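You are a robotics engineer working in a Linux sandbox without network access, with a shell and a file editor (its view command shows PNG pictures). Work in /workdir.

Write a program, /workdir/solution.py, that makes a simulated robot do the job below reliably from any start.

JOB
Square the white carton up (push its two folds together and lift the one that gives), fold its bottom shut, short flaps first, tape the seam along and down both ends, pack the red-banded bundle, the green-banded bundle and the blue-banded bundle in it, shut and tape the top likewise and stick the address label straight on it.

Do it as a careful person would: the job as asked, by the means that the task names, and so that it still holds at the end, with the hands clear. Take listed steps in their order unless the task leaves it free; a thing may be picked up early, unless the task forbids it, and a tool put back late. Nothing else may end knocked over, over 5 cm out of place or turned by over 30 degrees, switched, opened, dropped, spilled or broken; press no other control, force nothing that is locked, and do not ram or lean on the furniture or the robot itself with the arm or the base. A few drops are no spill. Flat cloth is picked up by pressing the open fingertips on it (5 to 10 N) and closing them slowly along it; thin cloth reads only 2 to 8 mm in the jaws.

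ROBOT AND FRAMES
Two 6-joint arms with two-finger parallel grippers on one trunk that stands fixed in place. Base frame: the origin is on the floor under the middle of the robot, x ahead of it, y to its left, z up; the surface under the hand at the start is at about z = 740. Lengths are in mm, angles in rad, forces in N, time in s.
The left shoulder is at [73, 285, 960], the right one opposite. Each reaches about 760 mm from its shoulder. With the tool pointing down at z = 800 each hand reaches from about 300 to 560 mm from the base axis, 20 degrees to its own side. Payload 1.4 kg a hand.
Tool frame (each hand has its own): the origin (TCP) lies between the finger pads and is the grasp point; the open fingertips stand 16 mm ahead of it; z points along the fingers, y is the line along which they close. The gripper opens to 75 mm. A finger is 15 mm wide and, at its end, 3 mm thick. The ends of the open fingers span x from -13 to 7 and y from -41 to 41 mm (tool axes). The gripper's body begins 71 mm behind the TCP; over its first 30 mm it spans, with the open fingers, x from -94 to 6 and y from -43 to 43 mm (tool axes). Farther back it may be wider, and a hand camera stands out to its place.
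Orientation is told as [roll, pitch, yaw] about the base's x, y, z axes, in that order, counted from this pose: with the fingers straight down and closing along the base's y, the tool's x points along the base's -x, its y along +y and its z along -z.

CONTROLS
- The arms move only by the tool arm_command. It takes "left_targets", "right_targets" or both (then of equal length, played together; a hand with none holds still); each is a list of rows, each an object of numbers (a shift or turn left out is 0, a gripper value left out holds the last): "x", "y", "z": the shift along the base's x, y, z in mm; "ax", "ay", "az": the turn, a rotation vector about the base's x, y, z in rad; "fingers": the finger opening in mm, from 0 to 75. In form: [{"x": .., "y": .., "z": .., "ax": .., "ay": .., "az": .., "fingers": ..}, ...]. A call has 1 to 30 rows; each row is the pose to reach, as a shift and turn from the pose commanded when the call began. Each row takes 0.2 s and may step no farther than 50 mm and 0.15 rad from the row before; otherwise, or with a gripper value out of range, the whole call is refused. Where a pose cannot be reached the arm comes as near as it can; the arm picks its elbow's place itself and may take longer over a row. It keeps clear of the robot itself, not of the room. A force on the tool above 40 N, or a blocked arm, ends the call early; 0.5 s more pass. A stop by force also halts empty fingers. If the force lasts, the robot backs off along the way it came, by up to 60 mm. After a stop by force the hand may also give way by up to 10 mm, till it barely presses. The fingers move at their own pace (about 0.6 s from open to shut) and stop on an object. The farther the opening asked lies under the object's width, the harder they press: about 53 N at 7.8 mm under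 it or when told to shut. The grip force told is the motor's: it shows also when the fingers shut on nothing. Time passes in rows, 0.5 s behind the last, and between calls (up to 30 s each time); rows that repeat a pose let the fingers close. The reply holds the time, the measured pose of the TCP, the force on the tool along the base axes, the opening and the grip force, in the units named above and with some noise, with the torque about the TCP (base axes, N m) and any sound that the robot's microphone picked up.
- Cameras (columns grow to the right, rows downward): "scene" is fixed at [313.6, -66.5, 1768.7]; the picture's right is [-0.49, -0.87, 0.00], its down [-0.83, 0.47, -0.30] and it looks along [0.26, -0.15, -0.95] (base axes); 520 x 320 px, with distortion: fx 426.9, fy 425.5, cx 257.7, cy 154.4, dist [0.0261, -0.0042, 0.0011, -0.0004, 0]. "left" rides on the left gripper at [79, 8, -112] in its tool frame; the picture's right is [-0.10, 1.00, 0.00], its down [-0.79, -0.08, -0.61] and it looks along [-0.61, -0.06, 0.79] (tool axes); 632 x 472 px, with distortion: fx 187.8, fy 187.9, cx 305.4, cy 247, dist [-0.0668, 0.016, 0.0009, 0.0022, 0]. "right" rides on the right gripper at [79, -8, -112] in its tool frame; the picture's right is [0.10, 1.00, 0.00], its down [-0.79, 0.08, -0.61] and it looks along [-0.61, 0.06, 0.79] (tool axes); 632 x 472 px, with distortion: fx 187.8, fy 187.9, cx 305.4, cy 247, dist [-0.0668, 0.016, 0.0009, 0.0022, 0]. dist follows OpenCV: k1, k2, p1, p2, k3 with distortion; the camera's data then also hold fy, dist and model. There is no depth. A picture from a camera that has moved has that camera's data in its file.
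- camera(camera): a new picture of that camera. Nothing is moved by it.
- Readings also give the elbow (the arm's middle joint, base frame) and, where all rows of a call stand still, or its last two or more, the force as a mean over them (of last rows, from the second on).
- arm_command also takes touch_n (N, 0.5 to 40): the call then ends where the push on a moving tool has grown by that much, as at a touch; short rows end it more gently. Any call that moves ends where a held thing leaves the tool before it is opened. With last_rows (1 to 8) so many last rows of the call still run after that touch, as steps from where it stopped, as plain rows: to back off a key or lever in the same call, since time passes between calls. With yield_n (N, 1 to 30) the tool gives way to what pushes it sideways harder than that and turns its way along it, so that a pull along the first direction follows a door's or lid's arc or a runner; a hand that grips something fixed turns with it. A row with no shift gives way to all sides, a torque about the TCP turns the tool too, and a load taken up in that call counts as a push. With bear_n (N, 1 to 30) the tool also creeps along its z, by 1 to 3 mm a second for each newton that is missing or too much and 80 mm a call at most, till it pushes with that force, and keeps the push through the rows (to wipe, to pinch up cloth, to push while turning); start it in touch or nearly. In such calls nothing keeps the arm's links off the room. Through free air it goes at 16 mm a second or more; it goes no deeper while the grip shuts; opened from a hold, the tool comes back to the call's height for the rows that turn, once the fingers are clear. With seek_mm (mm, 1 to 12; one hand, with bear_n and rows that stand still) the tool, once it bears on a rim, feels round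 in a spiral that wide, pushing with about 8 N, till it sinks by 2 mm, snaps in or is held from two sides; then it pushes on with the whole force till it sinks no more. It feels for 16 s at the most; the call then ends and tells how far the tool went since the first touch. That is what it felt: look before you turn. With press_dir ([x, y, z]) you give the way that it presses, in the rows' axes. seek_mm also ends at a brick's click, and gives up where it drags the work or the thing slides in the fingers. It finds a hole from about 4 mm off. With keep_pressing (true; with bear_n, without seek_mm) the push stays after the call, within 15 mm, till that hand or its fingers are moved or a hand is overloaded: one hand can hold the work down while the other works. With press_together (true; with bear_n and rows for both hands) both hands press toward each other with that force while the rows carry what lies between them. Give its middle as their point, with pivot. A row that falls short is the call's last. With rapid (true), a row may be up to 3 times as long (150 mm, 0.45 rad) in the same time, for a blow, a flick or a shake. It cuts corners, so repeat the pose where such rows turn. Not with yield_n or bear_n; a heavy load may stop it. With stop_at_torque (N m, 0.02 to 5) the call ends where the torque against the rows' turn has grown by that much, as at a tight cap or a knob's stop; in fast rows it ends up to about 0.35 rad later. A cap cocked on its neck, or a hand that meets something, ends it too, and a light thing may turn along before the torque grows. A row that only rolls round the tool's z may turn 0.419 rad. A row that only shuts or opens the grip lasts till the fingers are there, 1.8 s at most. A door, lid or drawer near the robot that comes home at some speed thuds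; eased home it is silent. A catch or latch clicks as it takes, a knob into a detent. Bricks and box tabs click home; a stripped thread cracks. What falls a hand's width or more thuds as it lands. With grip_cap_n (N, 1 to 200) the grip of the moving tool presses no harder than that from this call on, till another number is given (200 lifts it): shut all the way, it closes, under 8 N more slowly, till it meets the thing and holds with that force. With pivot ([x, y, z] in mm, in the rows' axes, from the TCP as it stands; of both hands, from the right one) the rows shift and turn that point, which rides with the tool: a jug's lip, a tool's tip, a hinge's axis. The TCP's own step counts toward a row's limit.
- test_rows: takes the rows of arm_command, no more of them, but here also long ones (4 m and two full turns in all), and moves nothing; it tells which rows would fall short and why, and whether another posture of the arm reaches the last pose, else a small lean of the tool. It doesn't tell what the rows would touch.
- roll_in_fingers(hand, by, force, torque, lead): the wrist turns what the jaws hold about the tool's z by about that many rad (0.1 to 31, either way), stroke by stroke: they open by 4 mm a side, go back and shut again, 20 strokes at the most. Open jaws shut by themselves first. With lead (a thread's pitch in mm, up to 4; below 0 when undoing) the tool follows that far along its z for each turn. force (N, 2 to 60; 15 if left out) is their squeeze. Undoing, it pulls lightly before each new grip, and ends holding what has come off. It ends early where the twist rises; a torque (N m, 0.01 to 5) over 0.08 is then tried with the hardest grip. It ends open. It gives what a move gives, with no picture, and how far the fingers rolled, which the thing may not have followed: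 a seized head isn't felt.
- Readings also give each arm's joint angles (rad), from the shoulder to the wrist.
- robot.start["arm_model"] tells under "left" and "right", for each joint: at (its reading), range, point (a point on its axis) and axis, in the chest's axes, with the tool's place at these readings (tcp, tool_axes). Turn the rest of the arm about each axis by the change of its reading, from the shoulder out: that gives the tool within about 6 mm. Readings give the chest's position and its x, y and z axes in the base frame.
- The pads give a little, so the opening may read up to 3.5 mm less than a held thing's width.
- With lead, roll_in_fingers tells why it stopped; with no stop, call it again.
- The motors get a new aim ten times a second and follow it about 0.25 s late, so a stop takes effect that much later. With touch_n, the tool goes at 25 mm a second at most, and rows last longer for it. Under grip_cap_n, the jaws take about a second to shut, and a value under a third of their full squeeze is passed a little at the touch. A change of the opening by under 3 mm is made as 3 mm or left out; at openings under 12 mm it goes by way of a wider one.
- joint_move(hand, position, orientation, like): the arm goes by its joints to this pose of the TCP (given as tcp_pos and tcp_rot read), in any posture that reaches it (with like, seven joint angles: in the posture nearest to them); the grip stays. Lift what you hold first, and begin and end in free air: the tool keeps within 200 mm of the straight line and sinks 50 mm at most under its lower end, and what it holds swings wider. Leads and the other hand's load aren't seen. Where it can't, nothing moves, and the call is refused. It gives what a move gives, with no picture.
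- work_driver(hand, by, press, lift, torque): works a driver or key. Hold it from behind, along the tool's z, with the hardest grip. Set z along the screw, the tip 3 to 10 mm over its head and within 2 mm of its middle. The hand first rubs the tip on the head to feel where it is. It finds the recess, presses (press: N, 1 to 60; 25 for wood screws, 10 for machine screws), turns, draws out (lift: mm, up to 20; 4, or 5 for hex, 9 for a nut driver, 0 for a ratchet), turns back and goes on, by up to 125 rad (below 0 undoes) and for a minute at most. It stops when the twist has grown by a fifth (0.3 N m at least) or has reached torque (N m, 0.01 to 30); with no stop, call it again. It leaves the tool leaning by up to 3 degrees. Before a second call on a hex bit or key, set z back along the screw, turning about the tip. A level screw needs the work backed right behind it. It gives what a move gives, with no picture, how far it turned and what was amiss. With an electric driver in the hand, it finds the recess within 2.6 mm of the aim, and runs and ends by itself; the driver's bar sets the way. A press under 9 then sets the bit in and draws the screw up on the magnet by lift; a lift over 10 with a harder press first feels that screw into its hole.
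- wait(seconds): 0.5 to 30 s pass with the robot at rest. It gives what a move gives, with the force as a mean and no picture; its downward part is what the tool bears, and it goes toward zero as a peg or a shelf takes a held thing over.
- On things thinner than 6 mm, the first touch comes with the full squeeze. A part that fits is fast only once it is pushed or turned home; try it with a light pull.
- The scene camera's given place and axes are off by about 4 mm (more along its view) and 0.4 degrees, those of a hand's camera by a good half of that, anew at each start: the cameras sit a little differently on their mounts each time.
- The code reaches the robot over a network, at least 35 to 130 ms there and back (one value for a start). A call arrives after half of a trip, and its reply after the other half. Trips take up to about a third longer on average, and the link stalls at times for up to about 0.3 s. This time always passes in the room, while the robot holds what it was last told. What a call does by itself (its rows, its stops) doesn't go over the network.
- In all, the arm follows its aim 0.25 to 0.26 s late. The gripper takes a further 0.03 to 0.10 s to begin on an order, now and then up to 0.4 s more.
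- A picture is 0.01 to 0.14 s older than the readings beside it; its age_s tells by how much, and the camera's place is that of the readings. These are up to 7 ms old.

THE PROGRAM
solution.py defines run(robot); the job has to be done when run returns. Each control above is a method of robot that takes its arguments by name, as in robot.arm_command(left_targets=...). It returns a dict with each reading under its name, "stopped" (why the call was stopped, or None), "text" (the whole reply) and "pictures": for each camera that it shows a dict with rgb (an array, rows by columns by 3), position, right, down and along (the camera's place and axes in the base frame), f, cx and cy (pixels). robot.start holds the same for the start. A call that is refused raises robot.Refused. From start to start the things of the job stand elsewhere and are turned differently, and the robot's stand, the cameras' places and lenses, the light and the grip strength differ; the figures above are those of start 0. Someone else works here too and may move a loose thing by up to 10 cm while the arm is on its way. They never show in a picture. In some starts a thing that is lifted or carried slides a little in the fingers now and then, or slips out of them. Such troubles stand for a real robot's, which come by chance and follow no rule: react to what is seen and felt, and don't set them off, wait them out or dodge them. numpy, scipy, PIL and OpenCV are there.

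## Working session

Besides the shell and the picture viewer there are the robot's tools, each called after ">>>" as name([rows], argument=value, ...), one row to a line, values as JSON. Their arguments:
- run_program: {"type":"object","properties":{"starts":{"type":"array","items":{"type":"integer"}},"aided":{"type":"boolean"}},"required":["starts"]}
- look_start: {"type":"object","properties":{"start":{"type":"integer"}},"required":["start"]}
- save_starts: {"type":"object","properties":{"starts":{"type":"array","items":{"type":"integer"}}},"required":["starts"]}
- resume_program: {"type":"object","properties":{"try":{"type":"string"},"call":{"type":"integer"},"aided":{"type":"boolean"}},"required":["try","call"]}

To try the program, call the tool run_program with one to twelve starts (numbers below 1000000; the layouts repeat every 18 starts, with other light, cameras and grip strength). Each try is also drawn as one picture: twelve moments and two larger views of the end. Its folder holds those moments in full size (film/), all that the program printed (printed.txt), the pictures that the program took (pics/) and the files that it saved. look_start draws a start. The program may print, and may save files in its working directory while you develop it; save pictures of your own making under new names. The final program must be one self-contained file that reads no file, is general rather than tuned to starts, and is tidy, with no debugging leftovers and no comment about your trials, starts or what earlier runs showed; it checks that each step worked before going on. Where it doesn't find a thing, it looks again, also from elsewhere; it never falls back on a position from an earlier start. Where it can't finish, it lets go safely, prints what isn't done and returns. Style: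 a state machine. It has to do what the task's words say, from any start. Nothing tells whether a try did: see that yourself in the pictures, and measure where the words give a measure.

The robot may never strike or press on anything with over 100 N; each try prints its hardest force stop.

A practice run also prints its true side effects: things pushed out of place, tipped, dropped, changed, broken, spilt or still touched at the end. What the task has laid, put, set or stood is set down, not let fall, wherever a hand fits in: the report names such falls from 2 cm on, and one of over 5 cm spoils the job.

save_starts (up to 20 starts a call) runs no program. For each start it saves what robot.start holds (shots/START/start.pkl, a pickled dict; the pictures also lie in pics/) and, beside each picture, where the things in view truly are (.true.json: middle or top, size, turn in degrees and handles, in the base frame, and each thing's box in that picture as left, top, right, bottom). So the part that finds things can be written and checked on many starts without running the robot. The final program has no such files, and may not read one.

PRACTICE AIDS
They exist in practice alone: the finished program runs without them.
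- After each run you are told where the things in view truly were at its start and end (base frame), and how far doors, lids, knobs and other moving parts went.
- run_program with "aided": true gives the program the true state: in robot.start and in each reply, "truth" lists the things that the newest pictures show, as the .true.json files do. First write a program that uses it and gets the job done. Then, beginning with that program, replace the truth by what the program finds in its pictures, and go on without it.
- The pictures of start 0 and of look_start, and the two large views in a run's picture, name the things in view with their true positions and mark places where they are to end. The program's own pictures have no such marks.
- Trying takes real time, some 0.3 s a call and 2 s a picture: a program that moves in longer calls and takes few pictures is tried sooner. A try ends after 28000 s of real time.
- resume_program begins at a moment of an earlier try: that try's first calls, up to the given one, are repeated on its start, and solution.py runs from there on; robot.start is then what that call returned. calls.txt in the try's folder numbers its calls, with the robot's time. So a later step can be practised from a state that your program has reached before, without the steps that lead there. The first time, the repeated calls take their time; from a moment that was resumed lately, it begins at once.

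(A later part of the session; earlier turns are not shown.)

```bash
cd /workdir && cat src/l_gun.py; sed -n '1,14p;66,176p' src/l_tape.py
```

```text
# ---------------------------------------------------------------- handling the tape gun

GUN_MIDDLE = Pose([-31.4, -6.2, 0])
GUN_BALLS = np.array([(*about(Z, k * 60 * DEG) @ (26 * X), 30) for k in range(6)]
                     + [(110, -62, z, 13) for z in (-16, 0, 16)] + [(70, -35, z, 18) for z in (-12, 12)]
                     + [(x, -24, 0, 16) for x in range(-70, -181, -22)])
WORKING_GRIPS = grid((-80, -88), (-6, -3, 0, 4), (0, -10, 10), [0])
OTHER_GRIPS = grid((-80, -92, -105, -120, -140, -165), span(40, 10), (0, -10, 10, -20, 20, -30, 30), (0, 180))


def gun_grip(x=-86, tilt=0, roll=0, spin=0):
    """A grip of the gun's handle from its upper side; without spin, the camera is toward the hub."""
    R = about(X, roll * DEG) @ about(Y, -tilt * DEG) @ axes(-Z, x=X) @ about(Z, spin * DEG)
    return Pose([x, -24, 0], R) @ Pose(4 * Z)


def gun_scores(job, poses, grips):
    """Scores grips of the gun where it lies, and the way down to them."""
    options = dict(opening=50, load=NO_LOAD, touching=True, ignore=('arm', 'gun'))
    return np.minimum(*(job.rate(job.right, poses @ grips + height * Z, **options) for height in (0, 50)))


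def grip_worth(job, pose, rows):
    """Scores rows of gun_grip's arguments for taking the gun up; the nearer to square and to the hub, the better."""
    grips, balls = stack([gun_grip(*row) for row in rows]), hand_balls(50)
    centres = grips.at(balls[:, :3])
    room = (np.maximum(norm(centres[..., :2]) - 56, centres[..., 2] - 28) - balls[:, 3]).min(-1)    # to the roll
    score = np.minimum(np.minimum(gun_scores(job, pose, grips), (room - rows[:, 3] / 40) / 6), 0.8)
    return np.where(score > 0.1, score - np.abs(rows - [-84, -2, 0, 0]) @ [1 / 250, 1 / 200, 1 / 60, 0], -9)


def gun_places(job):
    """Free places for the gun round its home, and how far each is from it; 1 is out of place."""
    changes = grid(span(132, 12), span(132, 12), np.arange(-24, 85, 6))
    places = slid(job.gun_home @ GUN_MIDDLE, changes) @ GUN_MIDDLE.inverse()
    cost = np.maximum(norm(changes[:, :2]) / 50, np.abs(changes[:, 2]) / 30) + norm(changes) / 1000
    points, home = places.at(GUN_BALLS[:, :3]), job.gun_home.at(GUN_BALLS[:, :3])
    beyond = job.table.local(points)[..., 0].max(-1) - job.table.local(home)[:, 0].max()
    room = job.table_room(points[:, :11], ('gun',))
    free = (room > min(25, room[cost.argmin()] - 3)) & (beyond < 25)
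    return places[free], cost[free]


def find_gun(job):
    """Looks for the gun where it was last, and then all over the table. If it was moved there, so is its home."""
    last, lay_there = job.gun, 'gun body' in job.things
    shot = job.look_from(job.right, last.at(GUN.points[::4]), (220, 330), 0.75)
    pose, part = locate([shot], GUN, last, 125, 45, 12)
    if part < 0.45:
        pose, part = locate(overview(job), GUN, flat_pose(250, -500, 0, GUN_HEIGHT), (320, 300), 180, 14)
    if part < 0.4:
        raise Failed('the tape gun is lost')
    job.note_gun(pose)
    if not job.gun_home or lay_there and last.gap(pose)[0] > 25:
        job.gun_home = pose @ last.inverse() @ (job.gun_home or last)


def check_hold(job):
    job.see_hold(job.right, GUN, job.right.grasp, GUN_BALLS, 0.3)


def see_gun(job):
    """The gun's pose as seen from the hand that stands over it."""
    pose, part = locate([job.shot(job.right)], GUN, job.gun, 30, 10, 6, rise=5)
    if part < 0.35:
        raise Failed('the tape gun is not where it was')
    return pose


def pick_gun(job, x, tilt, roll, spin):
    arm, grip = job.right, gun_grip(x, tilt, roll, spin)
    job.travel(arm, job.gun @ grip + 55 * Z, 50)
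    pose = see_gun(job)
    if spin:        # the hub is then seen edge on, which tells only how the gun lies sideways
        pose = pose @ Pose(pose.local(job.gun.p) * [1, 0, 1])
    if arm.reach(pose @ grip)[1] < -0.02:
        raise Failed('the tape gun lies beyond this grip')
    job.move(arm, pose @ grip + 35 * Z)
    job.settle(arm, 1.5)
    job.move(arm, pose @ grip, speed=60)
    job.settle(arm, 2)
    if arm.true_pose().p[2] > arm.aim.pose.p[2] + 5 or not 17 < job.grip(arm, 0) < 29:
        job.grip(arm, 50)
        job.shift(arm, 55 * Z)
        raise Failed('the tape gun was not gripped')
    job.take(arm, 'gun', gun_grip(x, tilt, 0, spin), GUN_BALLS, 4)
    job.shift(arm, 25 * Z, speed=50)
    check_hold(job)


def lay_gun(job, goal):
    """Lays the gun down till the table bears it, and lets go."""
    arm = job.right
    job.travel(arm, goal @ arm.grasp + 25 * Z, margin=12, pace=0.7)
    check_hold(job)
    pose = goal @ arm.grasp
    job.move(arm, pose + 15 * Z)
    job.settle(arm, 3, 2)
    job.move(arm, pose, speed=40)
    job.move(arm, pose, push=-4.5 * Z, speed=40)
    job.grip(arm, 50)
    job.note_gun(goal)
    job.move(arm, pose + 55 * Z, speed=80)


def nearest_place(job, places, cost, hold):
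    """The place of least cost at which the gun can be laid down with a hold, and that cost."""
    among = np.flatnonzero(job.right.reach(places @ hold)[1] > 0.04)
    among = among[np.argsort(cost[among])[:900]]
    score = gun_scores(job, places[among], hold)
    total = np.where(score > 0.25, cost[among] + 0.3 * np.maximum(0.8 - score, 0), 9)
    return (places[among[total.argmin()]], total.min()) if len(among) else (None, 9)


def draw_gun(job, shifts, worth):
    """Slides the gun by the best of some shifts, with the fingertips on its roll."""
    pose, options = job.gun, []
    for number in np.argsort(-np.asarray(worth))[:4]:
        ease, tool = plan_draw(job, job.right, ('arm', 'gun'), pose.at(grid(span(16, 16), span(16, 16), [27])), shifts[number])
        options.append((ease + worth[number], tool, shifts[number]))
    score, tool, shift = max(options, key=lambda option: option[0], default=(-9,) * 3)
    job.trace('draw gun', round(score, 2), shift)
    if score < 0:
        raise Failed('the hand does not get at the tape gun')
    draw_along(job, job.right, tool, DRAW_OPENING, shift, 12, lambda: see_gun(job).p - pose.p)
    job.forget('gun')
    job.gun = pose + shift


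def free_gun(job):
    """Draws the gun out from where no grip gets at its handle."""
    shifts = np.vstack([about(Z, np.arange(0, 360, 30) * DEG) @ (far * X) for far in (45, 75)])
    shifts = shifts[job.table_room((job.gun + shifts).at(GUN_BALLS[:11, :3]), ('gun',)) > 25]
    draw_gun(job, shifts, [max(grip_worth(job, job.gun + shift, WORKING_GRIPS).max(),
                               grip_worth(job, job.gun + shift, OTHER_GRIPS).max() - 0.3) - norm(shift) / 500
                           for shift in shifts])


def move_gun(job, places, cost):
    """Takes the gun with any grip that serves, and lays it at the best of some places."""
    worth, options = grip_worth(job, job.gun, OTHER_GRIPS), []
    for number in np.argsort(-worth)[:40]:
        if worth[number] > -9:
            goal, price = nearest_place(job, places, cost, gun_grip(*OTHER_GRIPS[number] * [1, 1, 0, 1]))
            options.append((price - worth[number], goal, OTHER_GRIPS[number]))
    price, goal, row = min(options, key=lambda option: option[0], default=(9, None, None))
    job.trace('move gun', round(price, 2), row)
    if price > 5:
        free_gun(job)
    else:
        pick_gun(job, *row)
        lay_gun(job, goal)


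def take_gun(job):
    """Takes the gun for taping; first it is turned, if the wrist does not reach round to that grip."""
    find_gun(job)
    worth = grip_worth(job, job.gun, WORKING_GRIPS)
    if worth.max() > 0.1:
        pick_gun(job, *WORKING_GRIPS[worth.argmax()])
        return tape
    places, cost = gun_places(job)
    among = np.flatnonzero(job.right.reach(places @ gun_grip(tilt=-2))[1] > 0.16)
    among = among[np.argsort(cost[among])[:300]]
    among = among[gun_scores(job, places[among], gun_grip(tilt=-2)) > 0.8]
    move_gun(job, places[among], cost[among])
    return take_gun


def put_gun_down(job):
    goal, price = nearest_place(job, *gun_places(job), job.right.grasp)
    if price > 5:
        raise Failed('there is no place for the tape gun')
    lay_gun(job, goal)
    return check_tape


def return_gun(job):
    """Sees to it that the gun lies as it was found."""
    find_gun(job)
    shift, angle = (job.gun @ GUN_MIDDLE).gap(job.gun_home @ GUN_MIDDLE)
    if shift < 38 and angle < 24 * DEG or job.visits[return_gun] > 5:
        return reach_label
    if angle < 24 * DEG and job.visits[return_gun] > 1:
        home = (job.gun_home @ GUN_MIDDLE).p - (job.gun @ GUN_MIDDLE).p
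        draw_gun(job, np.outer((1, 0.8, 0.6), home), (0.4, 0.3, 0.2))
    else:
        move_gun(job, *gun_places(job))
    return return_gun


# ---------------------------------------------------------------- taping

ROLLER, ROLLER_RADIUS = np.array([108.0, -59, 0]), 12.5
TAPE_TRACK = [(140, -41, 85), (131, 22, 85), (25, 15, 82), (-104, 15, 18), (-133, 20, 10), (-126, -21, -10),
              (-126, -55, 0), (-126, -55, 45), (-160, -55, 40)]     # the roller's x and z, and the handle's rise


def gun_pose(x, z, rise):
    """The gun in the lid's frame, its handle leading to the left."""
    return placed([x, 0, z], about(Y, rise * DEG) @ about(X, math.pi / 2), ROLLER)


    poses = (poses + -gaps[:, None] * out)[gaps > -6]
    ways = join(poses[None] + 20 * out, swings[[best], None] @ poses)
    score = job.rate(arm, ways, opening=0, touching=True, ignore=('carton',)).min(0) - 0.2 * poses.R[:, :, 2] @ out
    pose = poses[score.argmax()]
    job.trace(score.max(), pose.R[:, 2])
    job.travel(arm, pose + 20 * out, 0)
    job.move(arm, pose, speed=60)
    job.move(arm, swings[best] @ pose, push=-2 * out, speed=40)
    job.settle(arm, 4, 2)
    job.trace('swung')
    job.move(arm, swings[best] @ pose + 30 * out)
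    job.note_carton(carton.at(swings[best] @ carton.pose))
    find_carton(job)
    return swing


def steadying_step(job, carton, steps):
    """The left fingertips press stiffly on the lid, near the seam and clear of some steps of the right arm."""
    (left, right), turns = job.arms, TURNS[TURNS[:, 2, 2] < -0.4]
    push = -13 * Z - 3.5 * carton.pose.R[:, 0]
    poses = join(*(placed(carton.lid.at(spot), turns, TIP) for spot in grid((-15, -45, -75), span(50, 25), [BOARD])))
    poses = poses[left.reach(poses + 45 * Z)[1] > 0.03]
    poses = poses[job.rate(left, poses, opening=0, touching=True, ignore=('arm',)) > 0.4]
    q, others = left.reach(poses)[0], right.reach(stack([step.pose for step in steps]))[0]
    torque, sent = left.torques(q, push, TIP), [*others, *(job.command(right, step) for step in steps)]
    strain, aside = left.give(q, torque) / MOST_GIVE, np.abs(carton.lid.local(poses.at(TIP))[:, 1])
    ordered = q + torque / STIFFNESS / np.maximum(strain, 1)[:, None]
    room = np.minimum(job.clearance(left, q, 0, ignore=('carton',), other_q=others, touching=True),
                      apart(left.balls(ordered, 0), right.balls(sent, load=NO_LOAD)) + 4)
    best = (np.minimum(room, 12) - np.maximum(10 * strain, 40 * strain - 30) - aside / 12).argmax()
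    job.trace('steady', room.max(), room[best], strain[best], carton.lid.local(poses[best].at(TIP)), poses[best].R[:, 2] @ carton.pose.R)
    return Step(poses[best], push)


def tape(job):
    """Rolls the gun up the right end, along the seam and down the left end, and draws it off over its blade."""
    left, right = job.arms
    carton, felt = job.carton, np.zeros(3)
    along, wall, top = carton.pose.R[:, 0], HALF[0] + BOARD + ROLLER_RADIUS, BOARD + ROLLER_RADIUS

    def step(x, z, rise, sideways=0, down=0):
        """The roller's place and the handle's rise, with the pushes along the carton and down."""
        pose = carton.lid @ (gun_pose(x, z, rise) + felt) @ right.grasp
        return Step(pose, sideways * along - down * Z, point=right.grasp.local(ROLLER))

    def roll(*marks):
        job.follow({right: [step(*mark) for mark in marks]}, 45)
        job.trace(*np.round(marks[-1]))
        if norm(lag(right)) > 28:
            raise Failed('the carton gives way under the gun')
        return np.clip(lag(right) @ carton.pose.R, -12, 12)

    def postures(*marks):
        return right.reach(stack([step(*mark).pose for mark in marks]))[0]

    if not holds_lid(job):
        raise Failed('the left hand has lost its hold on the flaps')
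    job.travel(right, step(165, -30, 85).pose, pace=0.7)
    check_hold(job)
    roll((140, -41, 85))
    job.settle(right)
    job.move(left, left.aim.pose, push=2 * along - 12 * Z, point=PADDLE)
    felt[0] = roll((wall, -41, 85, -3), (wall, -41, 85, -7), (wall, -41, 85, -7))[0]
    roll((wall, -13, 85, -6.5, -1))
    job.move(left, left.aim.pose, push=-12 * Z, point=PADDLE)
    roll((127, -13, 85), (131, 22, 85, 0, -1), (104, 22, 82))
    felt[2] = roll((104, top, 82), (104, top, 82, 0, 3))[2]
    felt[2] += roll((104, top, 82, 0, 7))[2] / 2
    roll((65, top, 82, -1, 7), (25, top, 82, -1, 7))

    job.follow({left: [Step(left.aim.pose), Step(left.aim.pose + (70 * Z - 40 * along))]}, 80)
    job.make_way(left, postures((25, top, 82), (-20, top, 60), (-65, top, 38), *TAPE_TRACK[3:]))
    ahead = roll((-20, top, 60, -1, 7), (-55, top, 43, -1, 7), (-82, top, 29, -1, 7))[0]
    roll((-101 - ahead, top, 18, -1, 7))
    roll((-106, 18, 18), (-133, 20, 10), (-133, -21, -10))
    job.settle(right)

    steady = steadying_step(job, carton, [step(-wall, -21, -10, 7.5), step(-wall, -55, 0, 7.5)])
    job.travel(left, steady.pose + 25 * Z, 0, margin=10)
    job.settle(left, 1.5)
    job.follow({left: [Step(steady.pose), Step(steady.pose, -4 * Z), Step(steady.pose, -11 * Z)]}, 60)
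    felt[0] += roll((-wall, -21, -10, 3))[0]
    job.follow({left: [steady]}, 60)
    roll((-wall, -21, -10, 7.5))
    roll((-wall, -55, 0, 7.5, 1))
    roll((-wall, -55, 0))
    job.follow({left: [Step(steady.pose), Step(steady.pose + 45 * Z)]}, 80)
    job.make_way(left, postures((-wall, -55, 0), (-wall, -55, 25), *TAPE_TRACK[-2:]))
    roll((-wall, -55, 52), (-160, -55, 45), (-190, -30, 35))
    return put_gun_down


def check_tape(job):
    """Sees that the lid stays shut by itself, and that the tape runs over it and down both ends."""
    job.rest(job.left)
    carton = find_carton(job, guesses=LID_GUESSES)
    if min(carton.angles[side, TOP] for side in LONG) < 80 * DEG:
        raise Failed('the tape does not keep the flaps shut')
    for arm, side in zip(job.arms[::-1], SHORT[::-1]):
        wall, across = carton.wall(side), span(42, 6)
        rows = [wall.at(grid(across, [up], [BOARD + 1])) for up in (15, 28)]
        rows += [carton.lid.at(grid([x * SIDES[side][0]], across, [BOARD + 1])) for x in (60, 90)]
        job.rest(job.other(arm))
        shot = job.look_from(arm, np.vstack(rows), (130, 230), 0.85, side=unit(wall.R[:, 2] + Z))
        colours = shot.colour_at(warmth, np.array(rows))
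        brown = colours > middle(colours[:, [0, 1, -2, -1]]) + 0.25
        job.trace(side, brown.sum(1), np.isnan(colours).sum(1))
        if ((brown | np.isnan(colours)).sum(1) < 4).any():
            raise Failed(f'the tape does not run down the {side} end')
    job.seams = 1 + carton.taped
    return return_gun if carton.taped else turn_over
```

```bash
cd /workdir && wc -l src/*.py && cat src/a_core.py src/b_body.py
```

```text
   353 src/a_core.py
   330 src/b_body.py
   286 src/c_see.py
   157 src/d_carton.py
   157 src/dbg.py
    16 src/e1.py
     7 src/e2.py
    19 src/e3.py
    11 src/e4.py
    23 src/e5.py
    74 src/e_things.py
   116 src/f_job.py
   119 src/g_survey.py
   256 src/h_bundles.py
   152 src/i_open.py
   197 src/j_stand.py
   142 src/k_shut.py
   191 src/l_gun.py
   176 src/l_tape.py
   110 src/m_flip.py
    67 src/n_pack.py
   229 src/o_label.py
    88 src/w_run.py
  3276 total
import math
from collections import Counter
from contextlib import suppress
from functools import lru_cache
from itertools import product

import cv2
import numpy as np
from scipy.ndimage import map_coordinates, uniform_filter
from scipy.spatial.transform import Rotation

X, Y, Z = np.eye(3)
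TABLE = 740.0
DEG = math.pi / 180


class Failed(Exception):
    """A step could not be done."""


class Stopped(Failed):
    """The robot has ended a move early."""


# ---------------------------------------------------------------- geometry

def norm(v):
    return np.linalg.norm(v, axis=-1)


def unit(v):
    v = np.asarray(v, float)
    return v / norm(v)[..., None]


def turn(v):
    """Rotation matrix of a rotation vector (or of an array of them)."""
    return Rotation.from_rotvec(np.asarray(v, float)).as_matrix()


def turn_of(R):
    return Rotation.from_matrix(R).as_rotvec()


def about(axis, angle):
    """Rotation matrices about one unit axis."""
    K = np.array([[0, -axis[2], axis[1]], [axis[2], 0, -axis[0]], [-axis[1], axis[0], 0]], float)
    angle = np.asarray(angle, float)[..., None, None]
    return np.eye(3) + np.sin(angle) * K + (1 - np.cos(angle)) * (K @ K)


def wrap(angle):
    return (angle + math.pi) % (2 * math.pi) - math.pi


def axes(z, x=None, y=None):
    """Rotation matrix with this z axis and, as nearly as can be, this x or y axis."""
    z = unit(z)
    if x is None:
        x = np.cross(y, z)
    x = unit(x - z * np.dot(x, z))
    return np.column_stack([x, np.cross(z, x), z])


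class Pose:
    """A rigid placement; p and R may carry leading array dimensions."""

    def __init__(self, p=(0, 0, 0), R=np.eye(3)):
        self.p, self.R = np.array(p, float), np.array(R, float)
        if self.p.shape != self.R.shape[:-1]:
            self.p = self.p + np.zeros(self.R.shape[:-1])
            self.R = self.R + np.zeros(self.p.shape + (3,))

    def __matmul__(self, other):
        return Pose(self.p + (self.R @ other.p[..., None])[..., 0], self.R @ other.R)

    def __add__(self, shift):
        return Pose(self.p + shift, self.R)

    def __getitem__(self, index):
        return Pose(self.p[index], self.R[index])

    def inverse(self):
        back = np.swapaxes(self.R, -1, -2)
        return Pose(-(back @ self.p[..., None])[..., 0], back)

    def at(self, points):
        """Points of this frame in the outer frame."""
        points = np.asarray(points, float)
        if points.ndim == 1:
            return self.R @ points + self.p
        return points @ np.swapaxes(self.R, -1, -2) + self.p[..., None, :]

    def local(self, points):
        return (np.asarray(points, float) - self.p) @ self.R

    def nudged(self, change):
        """Shifted by change[:3] and turned by change[3:] (degrees), both in its own axes."""
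        return self @ Pose(change[:3], turn(np.asarray(change[3:6]) * DEG))

    def toward(self, other, part):
        return Pose(self.p + part * (other.p - self.p), turn(part * turn_of(other.R @ self.R.T)) @ self.R)

    def gap(self, other):
        return norm(other.p - self.p), norm(turn_of(other.R @ self.R.T))


def stack(poses):
    return Pose([pose.p for pose in poses], [pose.R for pose in poses])


def join(*arrays):
    return Pose(np.concatenate([poses.p for poses in arrays]), np.concatenate([poses.R for poses in arrays]))


def placed(spot, R, point):
    """The pose in orientation R (or an array of them) that puts a point of its own on a spot."""
    return Pose(spot - R @ np.asarray(point, float), R)


def grid(*values):
    """Every combination of the values, one to a row."""
    return np.stack(np.meshgrid(*values, indexing='ij'), -1).reshape(-1, len(values)).astype(float)


def span(reach, step):
    """Values about a step apart, from -reach to reach."""
    return np.linspace(-reach, reach, 2 * round(reach / step) + 1)


def slid(pose, change):
    """A pose shifted along the base's x and y and turned about the upright (degrees); or an array of such."""
    change = np.asarray(change, float)
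    return Pose(pose.p + change[..., :3] * [1, 1, 0], about(Z, change[..., 2] * DEG) @ pose.R)


def flat_pose(x, y, yaw, z=TABLE):
    return Pose([x, y, z], about(Z, yaw))


def yaw_of(pose):
    return math.atan2(pose.R[1, 0], pose.R[0, 0])


class Block:
    """An oriented box that the arms keep clear of."""

    def __init__(self, pose, size):
        self.pose, self.half = pose, np.asarray(size, float) / 2

    def distance(self, points):
        d = np.abs(self.pose.local(points)) - self.half
        return norm(np.maximum(d, 0)) + np.minimum(d.max(-1), 0)

    def hides(self, eye, points):
        """Which of the points lie behind the block, seen from the eye."""
        origin, way = self.pose.local(eye), (points - eye) @ self.pose.R + 1e-9
        a, b = (-self.half - origin) / way, (self.half - origin) / way
        enter, leave = np.minimum(a, b).max(-1), np.maximum(a, b).min(-1)
        return (enter < leave) & (leave > 0) & (enter < 1 - 5 / norm(way))


def block(pose, low, high):
    low, high = np.array(low, float), np.array(high, float)
    return Block(pose @ Pose((low + high) / 2), high - low)


def solve(residual, x, prior, scale, rounds=5):
    """Robust least squares; prior holds each unknown's spread about zero. Gives them and their doubt."""
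    x, prior = np.array(x, float), np.asarray(prior, float)
    for k in range(rounds):
        r = residual(x)
        if k % 3 == 0:
            J = np.array([(residual(x + 0.01 * e) - r) / 0.01 for e in np.eye(len(x))]).T
        width = scale * max(1.0, 2.0 ** (rounds - 3 - k))
        weight = 1 / (width ** 2 + r ** 2)
        H = J.T @ (J * weight[:, None]) + np.diag(prior ** -2.0)
        x -= np.linalg.solve(H, J.T @ (weight * r) + x / prior ** 2)
    return x, np.sqrt(np.diag(np.linalg.inv(H)))


# ---------------------------------------------------------------- arm model

LOW = np.array([-2.583, -1.536, 0.035, -1.536, 0.035, -2.059])
HIGH = np.array([3.019, 2.059, 3.054, 1.536, 3.107, 2.059])
STIFFNESS = np.array([80, 80, 80, 10, 10, 10.0])               # N m per rad, of the joint servos
FLEX = np.array([0.08, 0.08, 0.03, 0.35, 0.35, 0.35]) * DEG    # rad per N m, unseen by the encoders
PLAY = np.array([0, 0, 0, 0.13, 0.13, 0]) * DEG
UPPER_ARM, FOREARM, ELBOW_BEND = 264.0, math.hypot(245, 60), math.atan2(60, 245)
WRIST_TO_TOOL = np.array([44.0, 0, 166.3])
LINK_RADII = (42, 42, 52, 48, 44, 40, 40, 42, 42, 33, 34)       # balls in the upper arm, the forearm and the wrist
LINKS = len(LINK_RADII)
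TIP = np.array([0, 0, 16.0])
READ_UPRIGHT = np.diag([-1.0, 1.0, -1.0])
TILTS = turn(sorted((tilt for tilt in grid(*[span(18, 3) * DEG] * 3) if norm(tilt) < 20 * DEG), key=norm))


def hand_balls(opening):
    """The gripper and its camera as balls (x, y, z, radius) in the tool frame."""
    balls = []
    for side in (1, -1):
        for z, xs, r in ((14, (-6, 4), 2), (5, (-13, -4, 4), 3), (-7, (-22, -9, 3), 4.5), (-21, (-32, -15, 1), 7),
                         (-37, (-46, -24, -2), 10), (-58, (-80, -55, -30, -5), 14)):
            balls += [(x, side * (opening / 2 + r), z, r) for x in xs]
        balls += [(x, side * 26, -86, 19) for x in (-77, -44, -11)]
    balls += [(x, 0, -86, 19) for x in (-77, -11)] + [(-44, 0, z, 35) for z in (-120, -155, -190)]
    balls += [(10, 0, -125, 14), (40, 0, -125, 14), (82, -9, -120, 24), (82, 9, -120, 24)]
    return np.array(balls, float)


class Arm:
    """One arm: its kinematics, what was last read from it, and how far these readings are off."""

    def __init__(self, name):
        self.name, self.side = name, 1 if name == 'left' else -1
        self.base = np.array([60.0, 300.0 * self.side, 960.0])
        self.tool_axes = np.array([[1.0, 0, 0], [0, 0, -self.side], [0, self.side, 0]])
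        self.errors = np.zeros(15)      # joint zeros (deg), base shift (mm), camera mount (mm, deg)
        self.fingers = 75.0
        self.hold()
        self.trim = np.zeros(6)
        self.q = self.angles = self.read = self.sent = self.aim = self.force = self.opening = self.mount = None

    def hold(self, grip=None, balls=(), weight=0.0):
        """Notes what the hand holds: the tool's pose in its frame, balls that fill it, and its weight."""
        self.load, self.held = np.reshape(balls, (-1, 4)).astype(float), 0.0 if grip is None else self.opening
        self.grasp, self.weight = grip, (0.0, TIP)
        if grip is not None:
            self.load[:, :3] = grip.local(self.load[:, :3])
            self.weight = (weight, grip.local(0 * X))

    def chain(self, q):
        """Tool pose, joint places and joint axes for joint angles (or an array of them)."""
        q = np.asarray(q, float)
        R0 = about(Z, -self.side * q[..., 0])
        R1, R2, R3 = (R0 @ about(Y, q[..., 1:k].sum(-1)) for k in (2, 3, 4))
        R4 = R3 @ about(-self.side * X, q[..., 4])
        R = R4 @ about(Y, q[..., 5]) @ self.tool_axes
        shoulder = self.base + 20 * R0[..., 0]
        elbow = shoulder + UPPER_ARM * R1[..., 2]
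        wrist = elbow + R2 @ np.array([-60.0, 0, 245])
        cross = wrist + 74 * R3[..., 2]
        places = np.stack([shoulder - 20 * R0[..., 0], shoulder, elbow, wrist, cross, cross], -2)
        ways = np.stack([-self.side * R0[..., 2], R0[..., 1], R0[..., 1], R0[..., 1],
                         -self.side * R3[..., 0], R4[..., 1]], -2)
        return Pose(cross + R @ WRIST_TO_TOOL, R), places, ways

    def tool(self, q):
        return self.chain(q)[0]

    @staticmethod
    def outreach(q):
        """How far the wrist's crossing lies in front of the arm's first axis; 0 for an elbow near straight."""
        upper, fore = q[..., 1], q[..., 1] + q[..., 2] - ELBOW_BEND
        out = 20 + UPPER_ARM * np.sin(upper) + FOREARM * np.sin(fore) + 74 * np.sin(q[..., 1:4].sum(-1))
        return out * (fore - upper > 0.2)

    def joints(self, pose):
        """Joint angles for a tool pose (or an array of them), and their least room to a limit."""
        d = pose.p - pose.R @ WRIST_TO_TOOL - self.base
        heading = np.arctan2(d[..., 1], d[..., 0])
        R = about(Z, -heading) @ pose.R
        q4 = np.arccos(np.clip(-self.side * R[..., 1, 2], -1, 1))
        pitch = np.arctan2(R[..., 0, 2], R[..., 2, 2])
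        roll = about(-self.side * X, -q4) @ about(Y, -pitch) @ R @ self.tool_axes.T
        out = np.hypot(d[..., 0], d[..., 1]) - 20 - 74 * np.sin(pitch)
        up = d[..., 2] - 74 * np.cos(pitch)
        c = (out ** 2 + up ** 2 - UPPER_ARM ** 2 - FOREARM ** 2) / (2 * UPPER_ARM * FOREARM)
        bend = np.arccos(np.clip(c, -1, 1))
        q1 = np.arctan2(out, up) - np.arctan2(FOREARM * np.sin(bend), UPPER_ARM + FOREARM * np.cos(bend))
        q2 = bend + ELBOW_BEND
        q = np.stack([-self.side * heading, q1, q2, wrap(pitch - q1 - q2), q4,
                      np.arctan2(roll[..., 0, 2], roll[..., 0, 0])], -1)
        room = np.minimum(np.minimum(q - LOW, HIGH - q).min(-1), 0.7 * (bend - 0.29) - 3 * np.maximum(c - 1, 0))
        return q, room

    def torques(self, q, force, point):
        """Joint torques (N m) that a force at a point of the tool gives."""
        tool, places, ways = self.chain(q)
        levers = tool.at(point)[..., None, :] - places
        return (ways * np.cross(levers, np.asarray(force)[..., None, :])).sum(-1) / 1000

    def reckoned(self, q, torque):
        """The force on the tool that the robot reckons from these joint torques."""
        tool, places, ways = self.chain(q)
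        return np.linalg.lstsq(np.hstack([np.cross(ways, tool.p - places) / 1000, ways]), torque, rcond=None)[0][:3]

    def give(self, q, torque):
        """How far the command has to lie off the tool for these torques."""
        return norm(self.tool(q + torque / STIFFNESS).p - self.tool(q).p)

    def sag(self, q, outside=0.0):
        """How far the links bend beyond the encoders, under their weight and outside torques."""
        tool, places, ways = self.chain(q)
        masses = ((1.24, (places[1] + places[2]) / 2), (0.85, (places[2] + places[3]) / 2),
                  (0.46, 0.3 * places[3] + 0.7 * places[4]), (0.35, tool.at([-44, 0, -160])),
                  (0.6, tool.at([-35, 0, -90])))
        torque = np.zeros(6) + outside
        for k, (mass, centre) in enumerate(masses):
            torque[:k + 2] += (ways * np.cross(centre - places, -9.81e-3 * mass * Z)).sum(-1)[:k + 2]
        return FLEX * torque + PLAY * np.tanh(torque / 0.05)

    def order(self, q, torque=0.0):
        """The joint command that holds the arm at q, carries its load and exerts these torques."""
        torque = torque + self.torques(q, self.weight[0] * Z, self.weight[1])
        return q - self.sag(q, -torque) + torque / STIFFNESS + self.trim

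    def row(self, pose, fingers):
        """A row of arm_command that leads to a pose."""
        values = np.r_[pose.p - self.sent.p, turn_of(pose.R @ self.sent.R.T)]
        row = dict(zip(('x', 'y', 'z', 'ax', 'ay', 'az'), map(float, values)))
        if fingers is not None:
            row['fingers'] = self.fingers = float(fingers)
        return row

    def bent(self):
        """The joints as read, with the bending that the present load gives."""
        strain = self.q - self.joints(self.sent)[0]
        strain -= np.clip(strain, -0.7 * DEG, 0.7 * DEG)
        return self.q + self.sag(self.q, strain * STIFFNESS)

    def true_pose(self, bent=None, errors=None):
        bent = self.bent() if bent is None else bent
        errors = self.errors if errors is None else errors
        return self.tool(bent + errors[:6] * DEG) + errors[6:9]

    def reach(self, pose):
        """The readings at which the tool truly stands at this pose, and their room to the limits."""
        q, room = self.joints(pose + -self.errors[6:9])
        q = q - self.errors[:6] * DEG
        return q, np.minimum(room, np.minimum(q - LOW, HIGH - q).min(-1))

    def attainable(self, pose, point=TIP):
        """A pose, tilted about a point of the tool as little as it takes to be within reach."""
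        if self.reach(pose)[1] > -0.015:
            return pose
        poses = placed(pose.at(point), TILTS @ pose.R, point)
        fit = self.reach(poses)[1] > 0
        if not fit.any():
            raise Failed(f'the {self.name} arm cannot reach {np.round(pose.p)}')
        return poses[fit.argmax()]

    def balls(self, q, opening=None, load=None, as_read=False):
        """Centres and radii of balls that fill the arm and its load, for readings q."""
        errors = self.errors * (not as_read)
< truncated lines 371-445 >
...f.left

    def note(self, reply):
        for arm in self.arms:
            if arm.name + '_tcp_pos' in reply:
                R = Rotation.from_euler('xyz', reply[arm.name + '_tcp_rot']).as_matrix() @ READ_UPRIGHT
                arm.read = Pose(reply[arm.name + '_tcp_pos'], R)
                arm.q = arm.joints(arm.read)[0]
                arm.force = np.array(reply[arm.name + '_contact_force'], float)
                arm.opening, arm.angles = reply[arm.name + '_opening'], reply[arm.name + '_joint angles']
        return reply

    def rebase(self, arm):
        """Commands an arm to stay where it is, so that its command is known again after a stop."""
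        arm.sent, arm.trim = arm.read, np.zeros(6)
        arm.aim = Step(arm.true_pose())
        pose = arm.tool(np.clip(arm.order(arm.reach(arm.aim.pose)[0]), LOW + 0.01, HIGH - 0.01))
        with suppress(self.robot.Refused):
            angles = Rotation.from_matrix(pose.R @ READ_UPRIGHT).as_euler('xyz')
            reply = self.note(self.robot.joint_move(hand=arm.name, position=pose.p.tolist(), orientation=angles.tolist(),
                                                    like=list(arm.angles)))
            arm.sent = arm.read if reply['stopped'] else pose

    def command(self, arm, step):
        """The joint command that brings about a step."""
        q = arm.reach(step.pose)[0]
        torque = np.zeros(6) if step.push is None else arm.torques(q, step.push, step.point)
        behind = 0 if arm.aim.push is None else np.clip(-lag(arm) @ unit(arm.aim.push + 1e-9), 0, 15)
        return arm.order(q, torque / max(arm.give(q, torque) / (MOST_GIVE - behind), 1))

    def play(self, paths, **options):
        """Sends rows of (joint command, opening), 30 to a call. Gives the reason of a stop, or None."""
        rows = {arm: [(arm.sent, None)] for arm in paths}
        for k in range(max(map(len, paths.values()))):
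            aims = {arm: path[min(k, len(path) - 1)] for arm, path in paths.items()}
            legs = {arm: (rows[arm][-1][0], arm.tool(np.clip(q, LOW, HIGH))) for arm, (q, _) in aims.items()}
            count = max(1, math.ceil(max(np.max(np.divide(a.gap(b), (49, 0.147))) for a, b in legs.values())))
            for arm, (a, b) in legs.items():
                rows[arm] += [(a.toward(b, (n + 1) / count), aims[arm][1]) for n in range(count)]
        for first in range(1, len(rows[arm]), 30):
            targets = {arm.name + '_targets': [arm.row(*aim) for aim in own[first:first + 30]] for arm, own in rows.items()}
            reply = self.note(self.robot.arm_command(**targets, **options))
            for arm, own in rows.items():
                arm.sent = own[first:first + 30][-1][0]
            stopped = reply['stopped'] or next((key for key in reply if 'out of reach' in key), None)
            emptied = [arm for arm in paths if arm.opening < 0.7 * arm.held]
            for arm in emptied:
                arm.hold()
            pressing = {arm: [arm.aim] for arm in self.arms if arm not in paths and arm.aim.push is not None}
            for arm in self.arms if reply['stopped'] else paths if stopped else ():
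                self.rebase(arm)
            if reply['stopped'] and pressing:       # a stop ends the other hand's push too
                self.follow(pressing, 60)
            if emptied:
                raise Failed(f'something has slipped from the {emptied[0].name} hand')
            if stopped:
                return stopped
        return None

    def follow(self, steps, speed=120.0, **options):
        """Takes one or both tools along straight lines through their steps, in time with each other."""
        steps = {arm: [Step(arm.attainable(step.pose, step.point), step.push, step.fingers, step.point) for step in own]
                 for arm, own in steps.items()}
        paths = {arm: [] for arm in steps}
        before = {arm: (arm.aim.pose, arm.joints(arm.sent)[0]) for arm in steps}
        for k in range(max(map(len, steps.values()))):
            legs, count = {}, 1
            for arm, own in steps.items():
                step = own[min(k, len(own) - 1)]
                (start, q0), q1 = before[arm], self.command(arm, step)
                legs[arm] = (start, step, q0 - arm.reach(start)[0], q1 - arm.reach(step.pose)[0])
                for mm, rad in (start.gap(step.pose), arm.tool(q0).gap(arm.tool(q1))):
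                    count = max(count, math.ceil(max(mm, 200 * rad) / min(0.2 * speed, 40)),
                                math.ceil(rad / 0.12))
                strain = norm(arm.tool(q1).p - step.pose.p) - norm(arm.tool(q0).p - start.p)
                count = max(count, math.ceil(strain / 6))
                before[arm] = (step.pose, q1)
            for arm, (start, step, extra0, extra1) in legs.items():
                for part in np.arange(1, count + 1) / count:
                    q = arm.reach(start.toward(step.pose, part))[0]
                    paths[arm].append((q + extra0 + part * (extra1 - extra0), step.fingers))
        for arm, own in steps.items():
            arm.aim = own[-1]
        stopped = self.play(paths, **options)
        if stopped and 'touch_n' not in options:
            raise Stopped('a move was cut short: ' + stopped)
        return stopped

    def move(self, arm, pose, fingers=None, push=None, point=TIP, speed=120.0, **options):
        return self.follow({arm: [Step(pose, push, fingers, point)]}, speed, **options)

    def shift(self, arm, by, **options):
        return self.move(arm, arm.aim.pose + by, **options)

    def grip(self, arm, fingers, **options):
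        """Opens or shuts the fingers where they are, and gives the opening reached."""
        if fingers > 0:
            arm.hold()
        self.play({arm: [(arm.joints(arm.sent)[0], fingers)] * 2}, **options)
        return arm.opening

    def settle(self, arm, within=0.8, tries=3):
        """Works off what joint friction leaves between the aim and the tool, in free air."""
        aim = arm.aim
        for _ in range(tries):
            now = arm.true_pose()
            change = arm.reach(aim.pose)[0] - arm.reach(now)[0]
            part = min(1.0, (28 - norm(arm.force)) / (norm(arm.reckoned(arm.q, STIFFNESS * change)) + 1))
            if norm(now.at(TIP) - aim.pose.at(TIP)) < within or part < 0.1:
                break
            arm.trim = np.clip(arm.trim + part * change, -0.04, 0.04)
            try:
                self.follow({arm: [aim]})
            except Stopped:
                self.follow({arm: [aim]}, 60)
                break

    # ------------------------------------------------------------ finding a way

    @staticmethod
    def body_room(arm, q, opening=None, load=None):
        """The least distance of the arm at readings q from the trunk and from its own upper links."""
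        centres, radii = arm.balls(q, opening, load, as_read=True)
        least = (SHELF.distance(centres[..., 3:, :]) - radii[3:] + 7 * (radii[3:] < 8)).min(-1)
        for part in (MAST, *FEET):
            least = np.minimum(least, (part.distance(centres[..., 6:, :]) - radii[6:]).min(-1) - 4)
        own = norm(centres[..., LINKS:, None, :] - centres[..., None, :5, :]) - radii[LINKS:, None] - (70, 70, 52, 28, 24)
        shoulder = norm(centres[..., LINKS:, :] - arm.base) - radii[LINKS:] - 75
        return np.minimum(least, np.minimum(own.min((-1, -2)), shoulder.min(-1)))

    def clearance(self, arm, q, opening=None, load=None, ignore=(), other_q=None, touching=False):
        """The least distance of the arm at readings q from the table, the things and the robot."""
        centres, radii = arm.balls(q, opening, load)
        if touching:
            radii[LINKS:LINKS + len(NEAR_TIP)] -= NEAR_TIP
        least = np.minimum((centres[..., 2] - radii).min(-1) - TABLE, self.body_room(arm, q, opening, load))
        for name, thing in self.things.items():
            if not name.startswith(tuple(ignore)):
                least = np.minimum(least, (thing.distance(centres) - radii).min(-1))
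        if 'arm' not in ignore:
            other = self.other(arm)
            places = [other.q, other.joints(other.sent)[0]] if other_q is None else other_q
            least = np.minimum(least, apart((centres, radii), other.balls(places)))
        return least

    def rate(self, arm, poses, push=None, point=TIP, **options):
        """Scores an array of poses by their room to the joint limits and to things; below 0 is unfit."""
        q, room = arm.reach(poses)
        score = np.minimum(room / 0.15, 1)
        fit = room > 0
        if fit.any():
            parts = np.array_split(q[fit], fit.sum() // 300 + 1)
            free = np.concatenate([self.clearance(arm, part, **options) for part in parts])
            if push is not None:
                sent = q[fit] + arm.torques(q[fit], np.broadcast_to(push, poses.p.shape)[fit], point) / STIFFNESS
                free = np.minimum(free, self.body_room(arm, sent, options.get('opening')))
            score[fit] = np.minimum(score[fit], free / 20)
        return score

    @staticmethod
    def sequence(scores, turns=TURNS, stiff=0.5):
        """The numbers of the orientations, one for each array of scores, that score best and differ least."""
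        fit = [np.flatnonzero(score > max(score.max() - 0.6, -0.5)) for score in scores]
        if not all(map(len, fit)):
            raise Failed('no posture fits')
        cost, came = (1 - scores[0][fit[0]]) ** 2, []
        for score, before, now in zip(scores[1:], fit, fit[1:]):
            apart = (3 - turns[now].reshape(-1, 9) @ turns[before].reshape(-1, 9).T)    # about the angle squared
            total = cost + stiff * apart * (1 + 4 * apart)
            came.append(total.argmin(1))
            cost = total.min(1) + (1 - score[now]) ** 2
        path = [int(cost.argmin())]
        for back in came[::-1]:
            path.append(back[path[-1]])
        chosen = [among[k] for among, k in zip(fit, path[::-1])]
        return chosen, min(score[k] for score, k in zip(scores, chosen))

    def way(self, arm, goal, margin, ignore, barred):
        """Corners of a free path in joint space from the arm's aim to the goal, shunning barred postures."""
        start = arm.reach(arm.aim.pose)[0]
        ends = np.array([start, goal])
        at_ends = np.minimum(self.clearance(arm, ends, ignore=ignore) - 1, margin)
        lever = np.array([550, 550, 420, 260, 190, 120])
        least_out = min(arm.outreach(ends).min() - 20, 110)

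        def free(a, b):
            q = np.linspace(a, b, int(np.abs(b - a) @ lever / 14) + 2)
            away = norm((q[:, None] - ends) * lever)
            need = np.minimum(margin, (at_ends + 0.12 * away).min(-1))
            if any((norm((q - one) * lever) < np.minimum(away.min(-1), 110)).any() for one in barred):
                return False
            return (arm.outreach(q) >= least_out).all() and all(
                (self.clearance(arm, q[k::4], ignore=ignore) >= need[k::4]).all() for k in range(min(4, len(q))))

        if free(start, goal):
            return [start, goal]
        trees = [[(start, None)], [(goal, None)]]
        for tree, end in zip(trees, ends):
            tool = arm.tool(end)
            for retreat in (Z, -tool.R[:, 2], unit(Z - tool.R[:, 2] + 1e-6)):
                parent = 0
                for q, room in zip(*arm.joints(stack([tool + far * retreat for far in (40, 80, 130)]))):
                    if room < 0 or not free(tree[parent][0], q):
                        break
                    tree.append((q, parent))
                    parent = len(tree) - 1
        for k in range(1500):
            spread, margin = 0.25 + k / 500, max(margin * 0.9985, 3)
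            target = np.clip(start + self.random.random() * (goal - start) + self.random.normal(0, spread, 6),
                             LOW + 0.05, HIGH - 0.05)
            target[0] = np.clip(target[0], ends[:, 0].min() - 0.5, ends[:, 0].max() + 0.5)
            joined = []
            for tree in (trees if k % 2 else trees[::-1]):
                near = int(norm((np.array([node[0] for node in tree]) - target) * lever).argmin())
                if not joined:
                    target = tree[near][0] + (target - tree[near][0]) * min(
                        1.0, self.random.uniform(40, 200) / norm((target - tree[near][0]) * lever))
                if not free(tree[near][0], target):
                    break
                tree.append((target, near))
                joined.append(tree)
            if len(joined) == 2:
                halves = []
                for tree in trees:
                    index, half = len(tree) - 1, []
                    while index is not None:
                        half.append(tree[index][0])
                        index = tree[index][1]
                    halves.append(half)
                path = halves[0][::-1] + halves[1][1:]
                for _ in range(40):
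                    i, j = sorted(self.random.integers(0, len(path) - 1, 2))
                    a, b = (path[n] + self.random.random() * (path[n + 1] - path[n]) for n in (i, j))
                    if i < j and free(a, b):
                        path[i + 1:j + 1] = [a, b]
                return path
        raise Failed(f'no free way for the {arm.name} arm')

    def travel(self, arm, pose, fingers=None, margin=18.0, ignore=(), pace=1.0):
        """Goes to a pose through free air, around whatever is known to be in the way."""
        pose, barred = arm.attainable(pose), []
        goal = arm.reach(pose)[0]
        for _ in range(3):
            corners = self.way(arm, goal, margin + 12 * len(barred), ignore, barred)
            dense = np.vstack([np.linspace(a, b, int(np.abs(b - a).max() / 0.004) + 2)
                               for a, b in zip(corners, corners[1:])])
            if not self.run_along(arm, dense, fingers, pace):
                arm.aim = Step(pose)
                return
            barred.append(arm.q)
            reached = int(norm(dense - arm.q).argmin())
            self.run_along(arm, dense[max(reached - 45, 0):reached + 1][::-1], None, pace)
        raise Failed(f'the {arm.name} arm is stopped on its way')

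    def run_along(self, arm, dense, fingers, pace):
        """Plays a densely given path in joint space, easing in and out."""
        tools = arm.tool(np.vstack([dense[:1], dense]))
        angles = norm(turn_of(tools.R[1:] @ np.swapaxes(tools.R[:-1], -1, -2)))
        rows = np.cumsum(np.maximum(norm(np.diff(tools.p, axis=0)) / ROW_MM, angles / ROW_RAD)) / pace
        marks = np.linspace(0, rows[-1], math.ceil(rows[-1]) + 1)
        marks = np.r_[marks[min(1, len(marks) - 1)] / 2, marks[1:-1], max(rows[-1] - 0.2, 0), rows[-1]]
        arm.trim, arm.aim = np.zeros(6), Step(arm.true_pose(dense[-1]))
        path = [dense[min(np.searchsorted(rows, mark), len(dense) - 1)] for mark in np.sort(marks)]
        return self.play({arm: [(arm.order(q), fingers) for q in path]})
```

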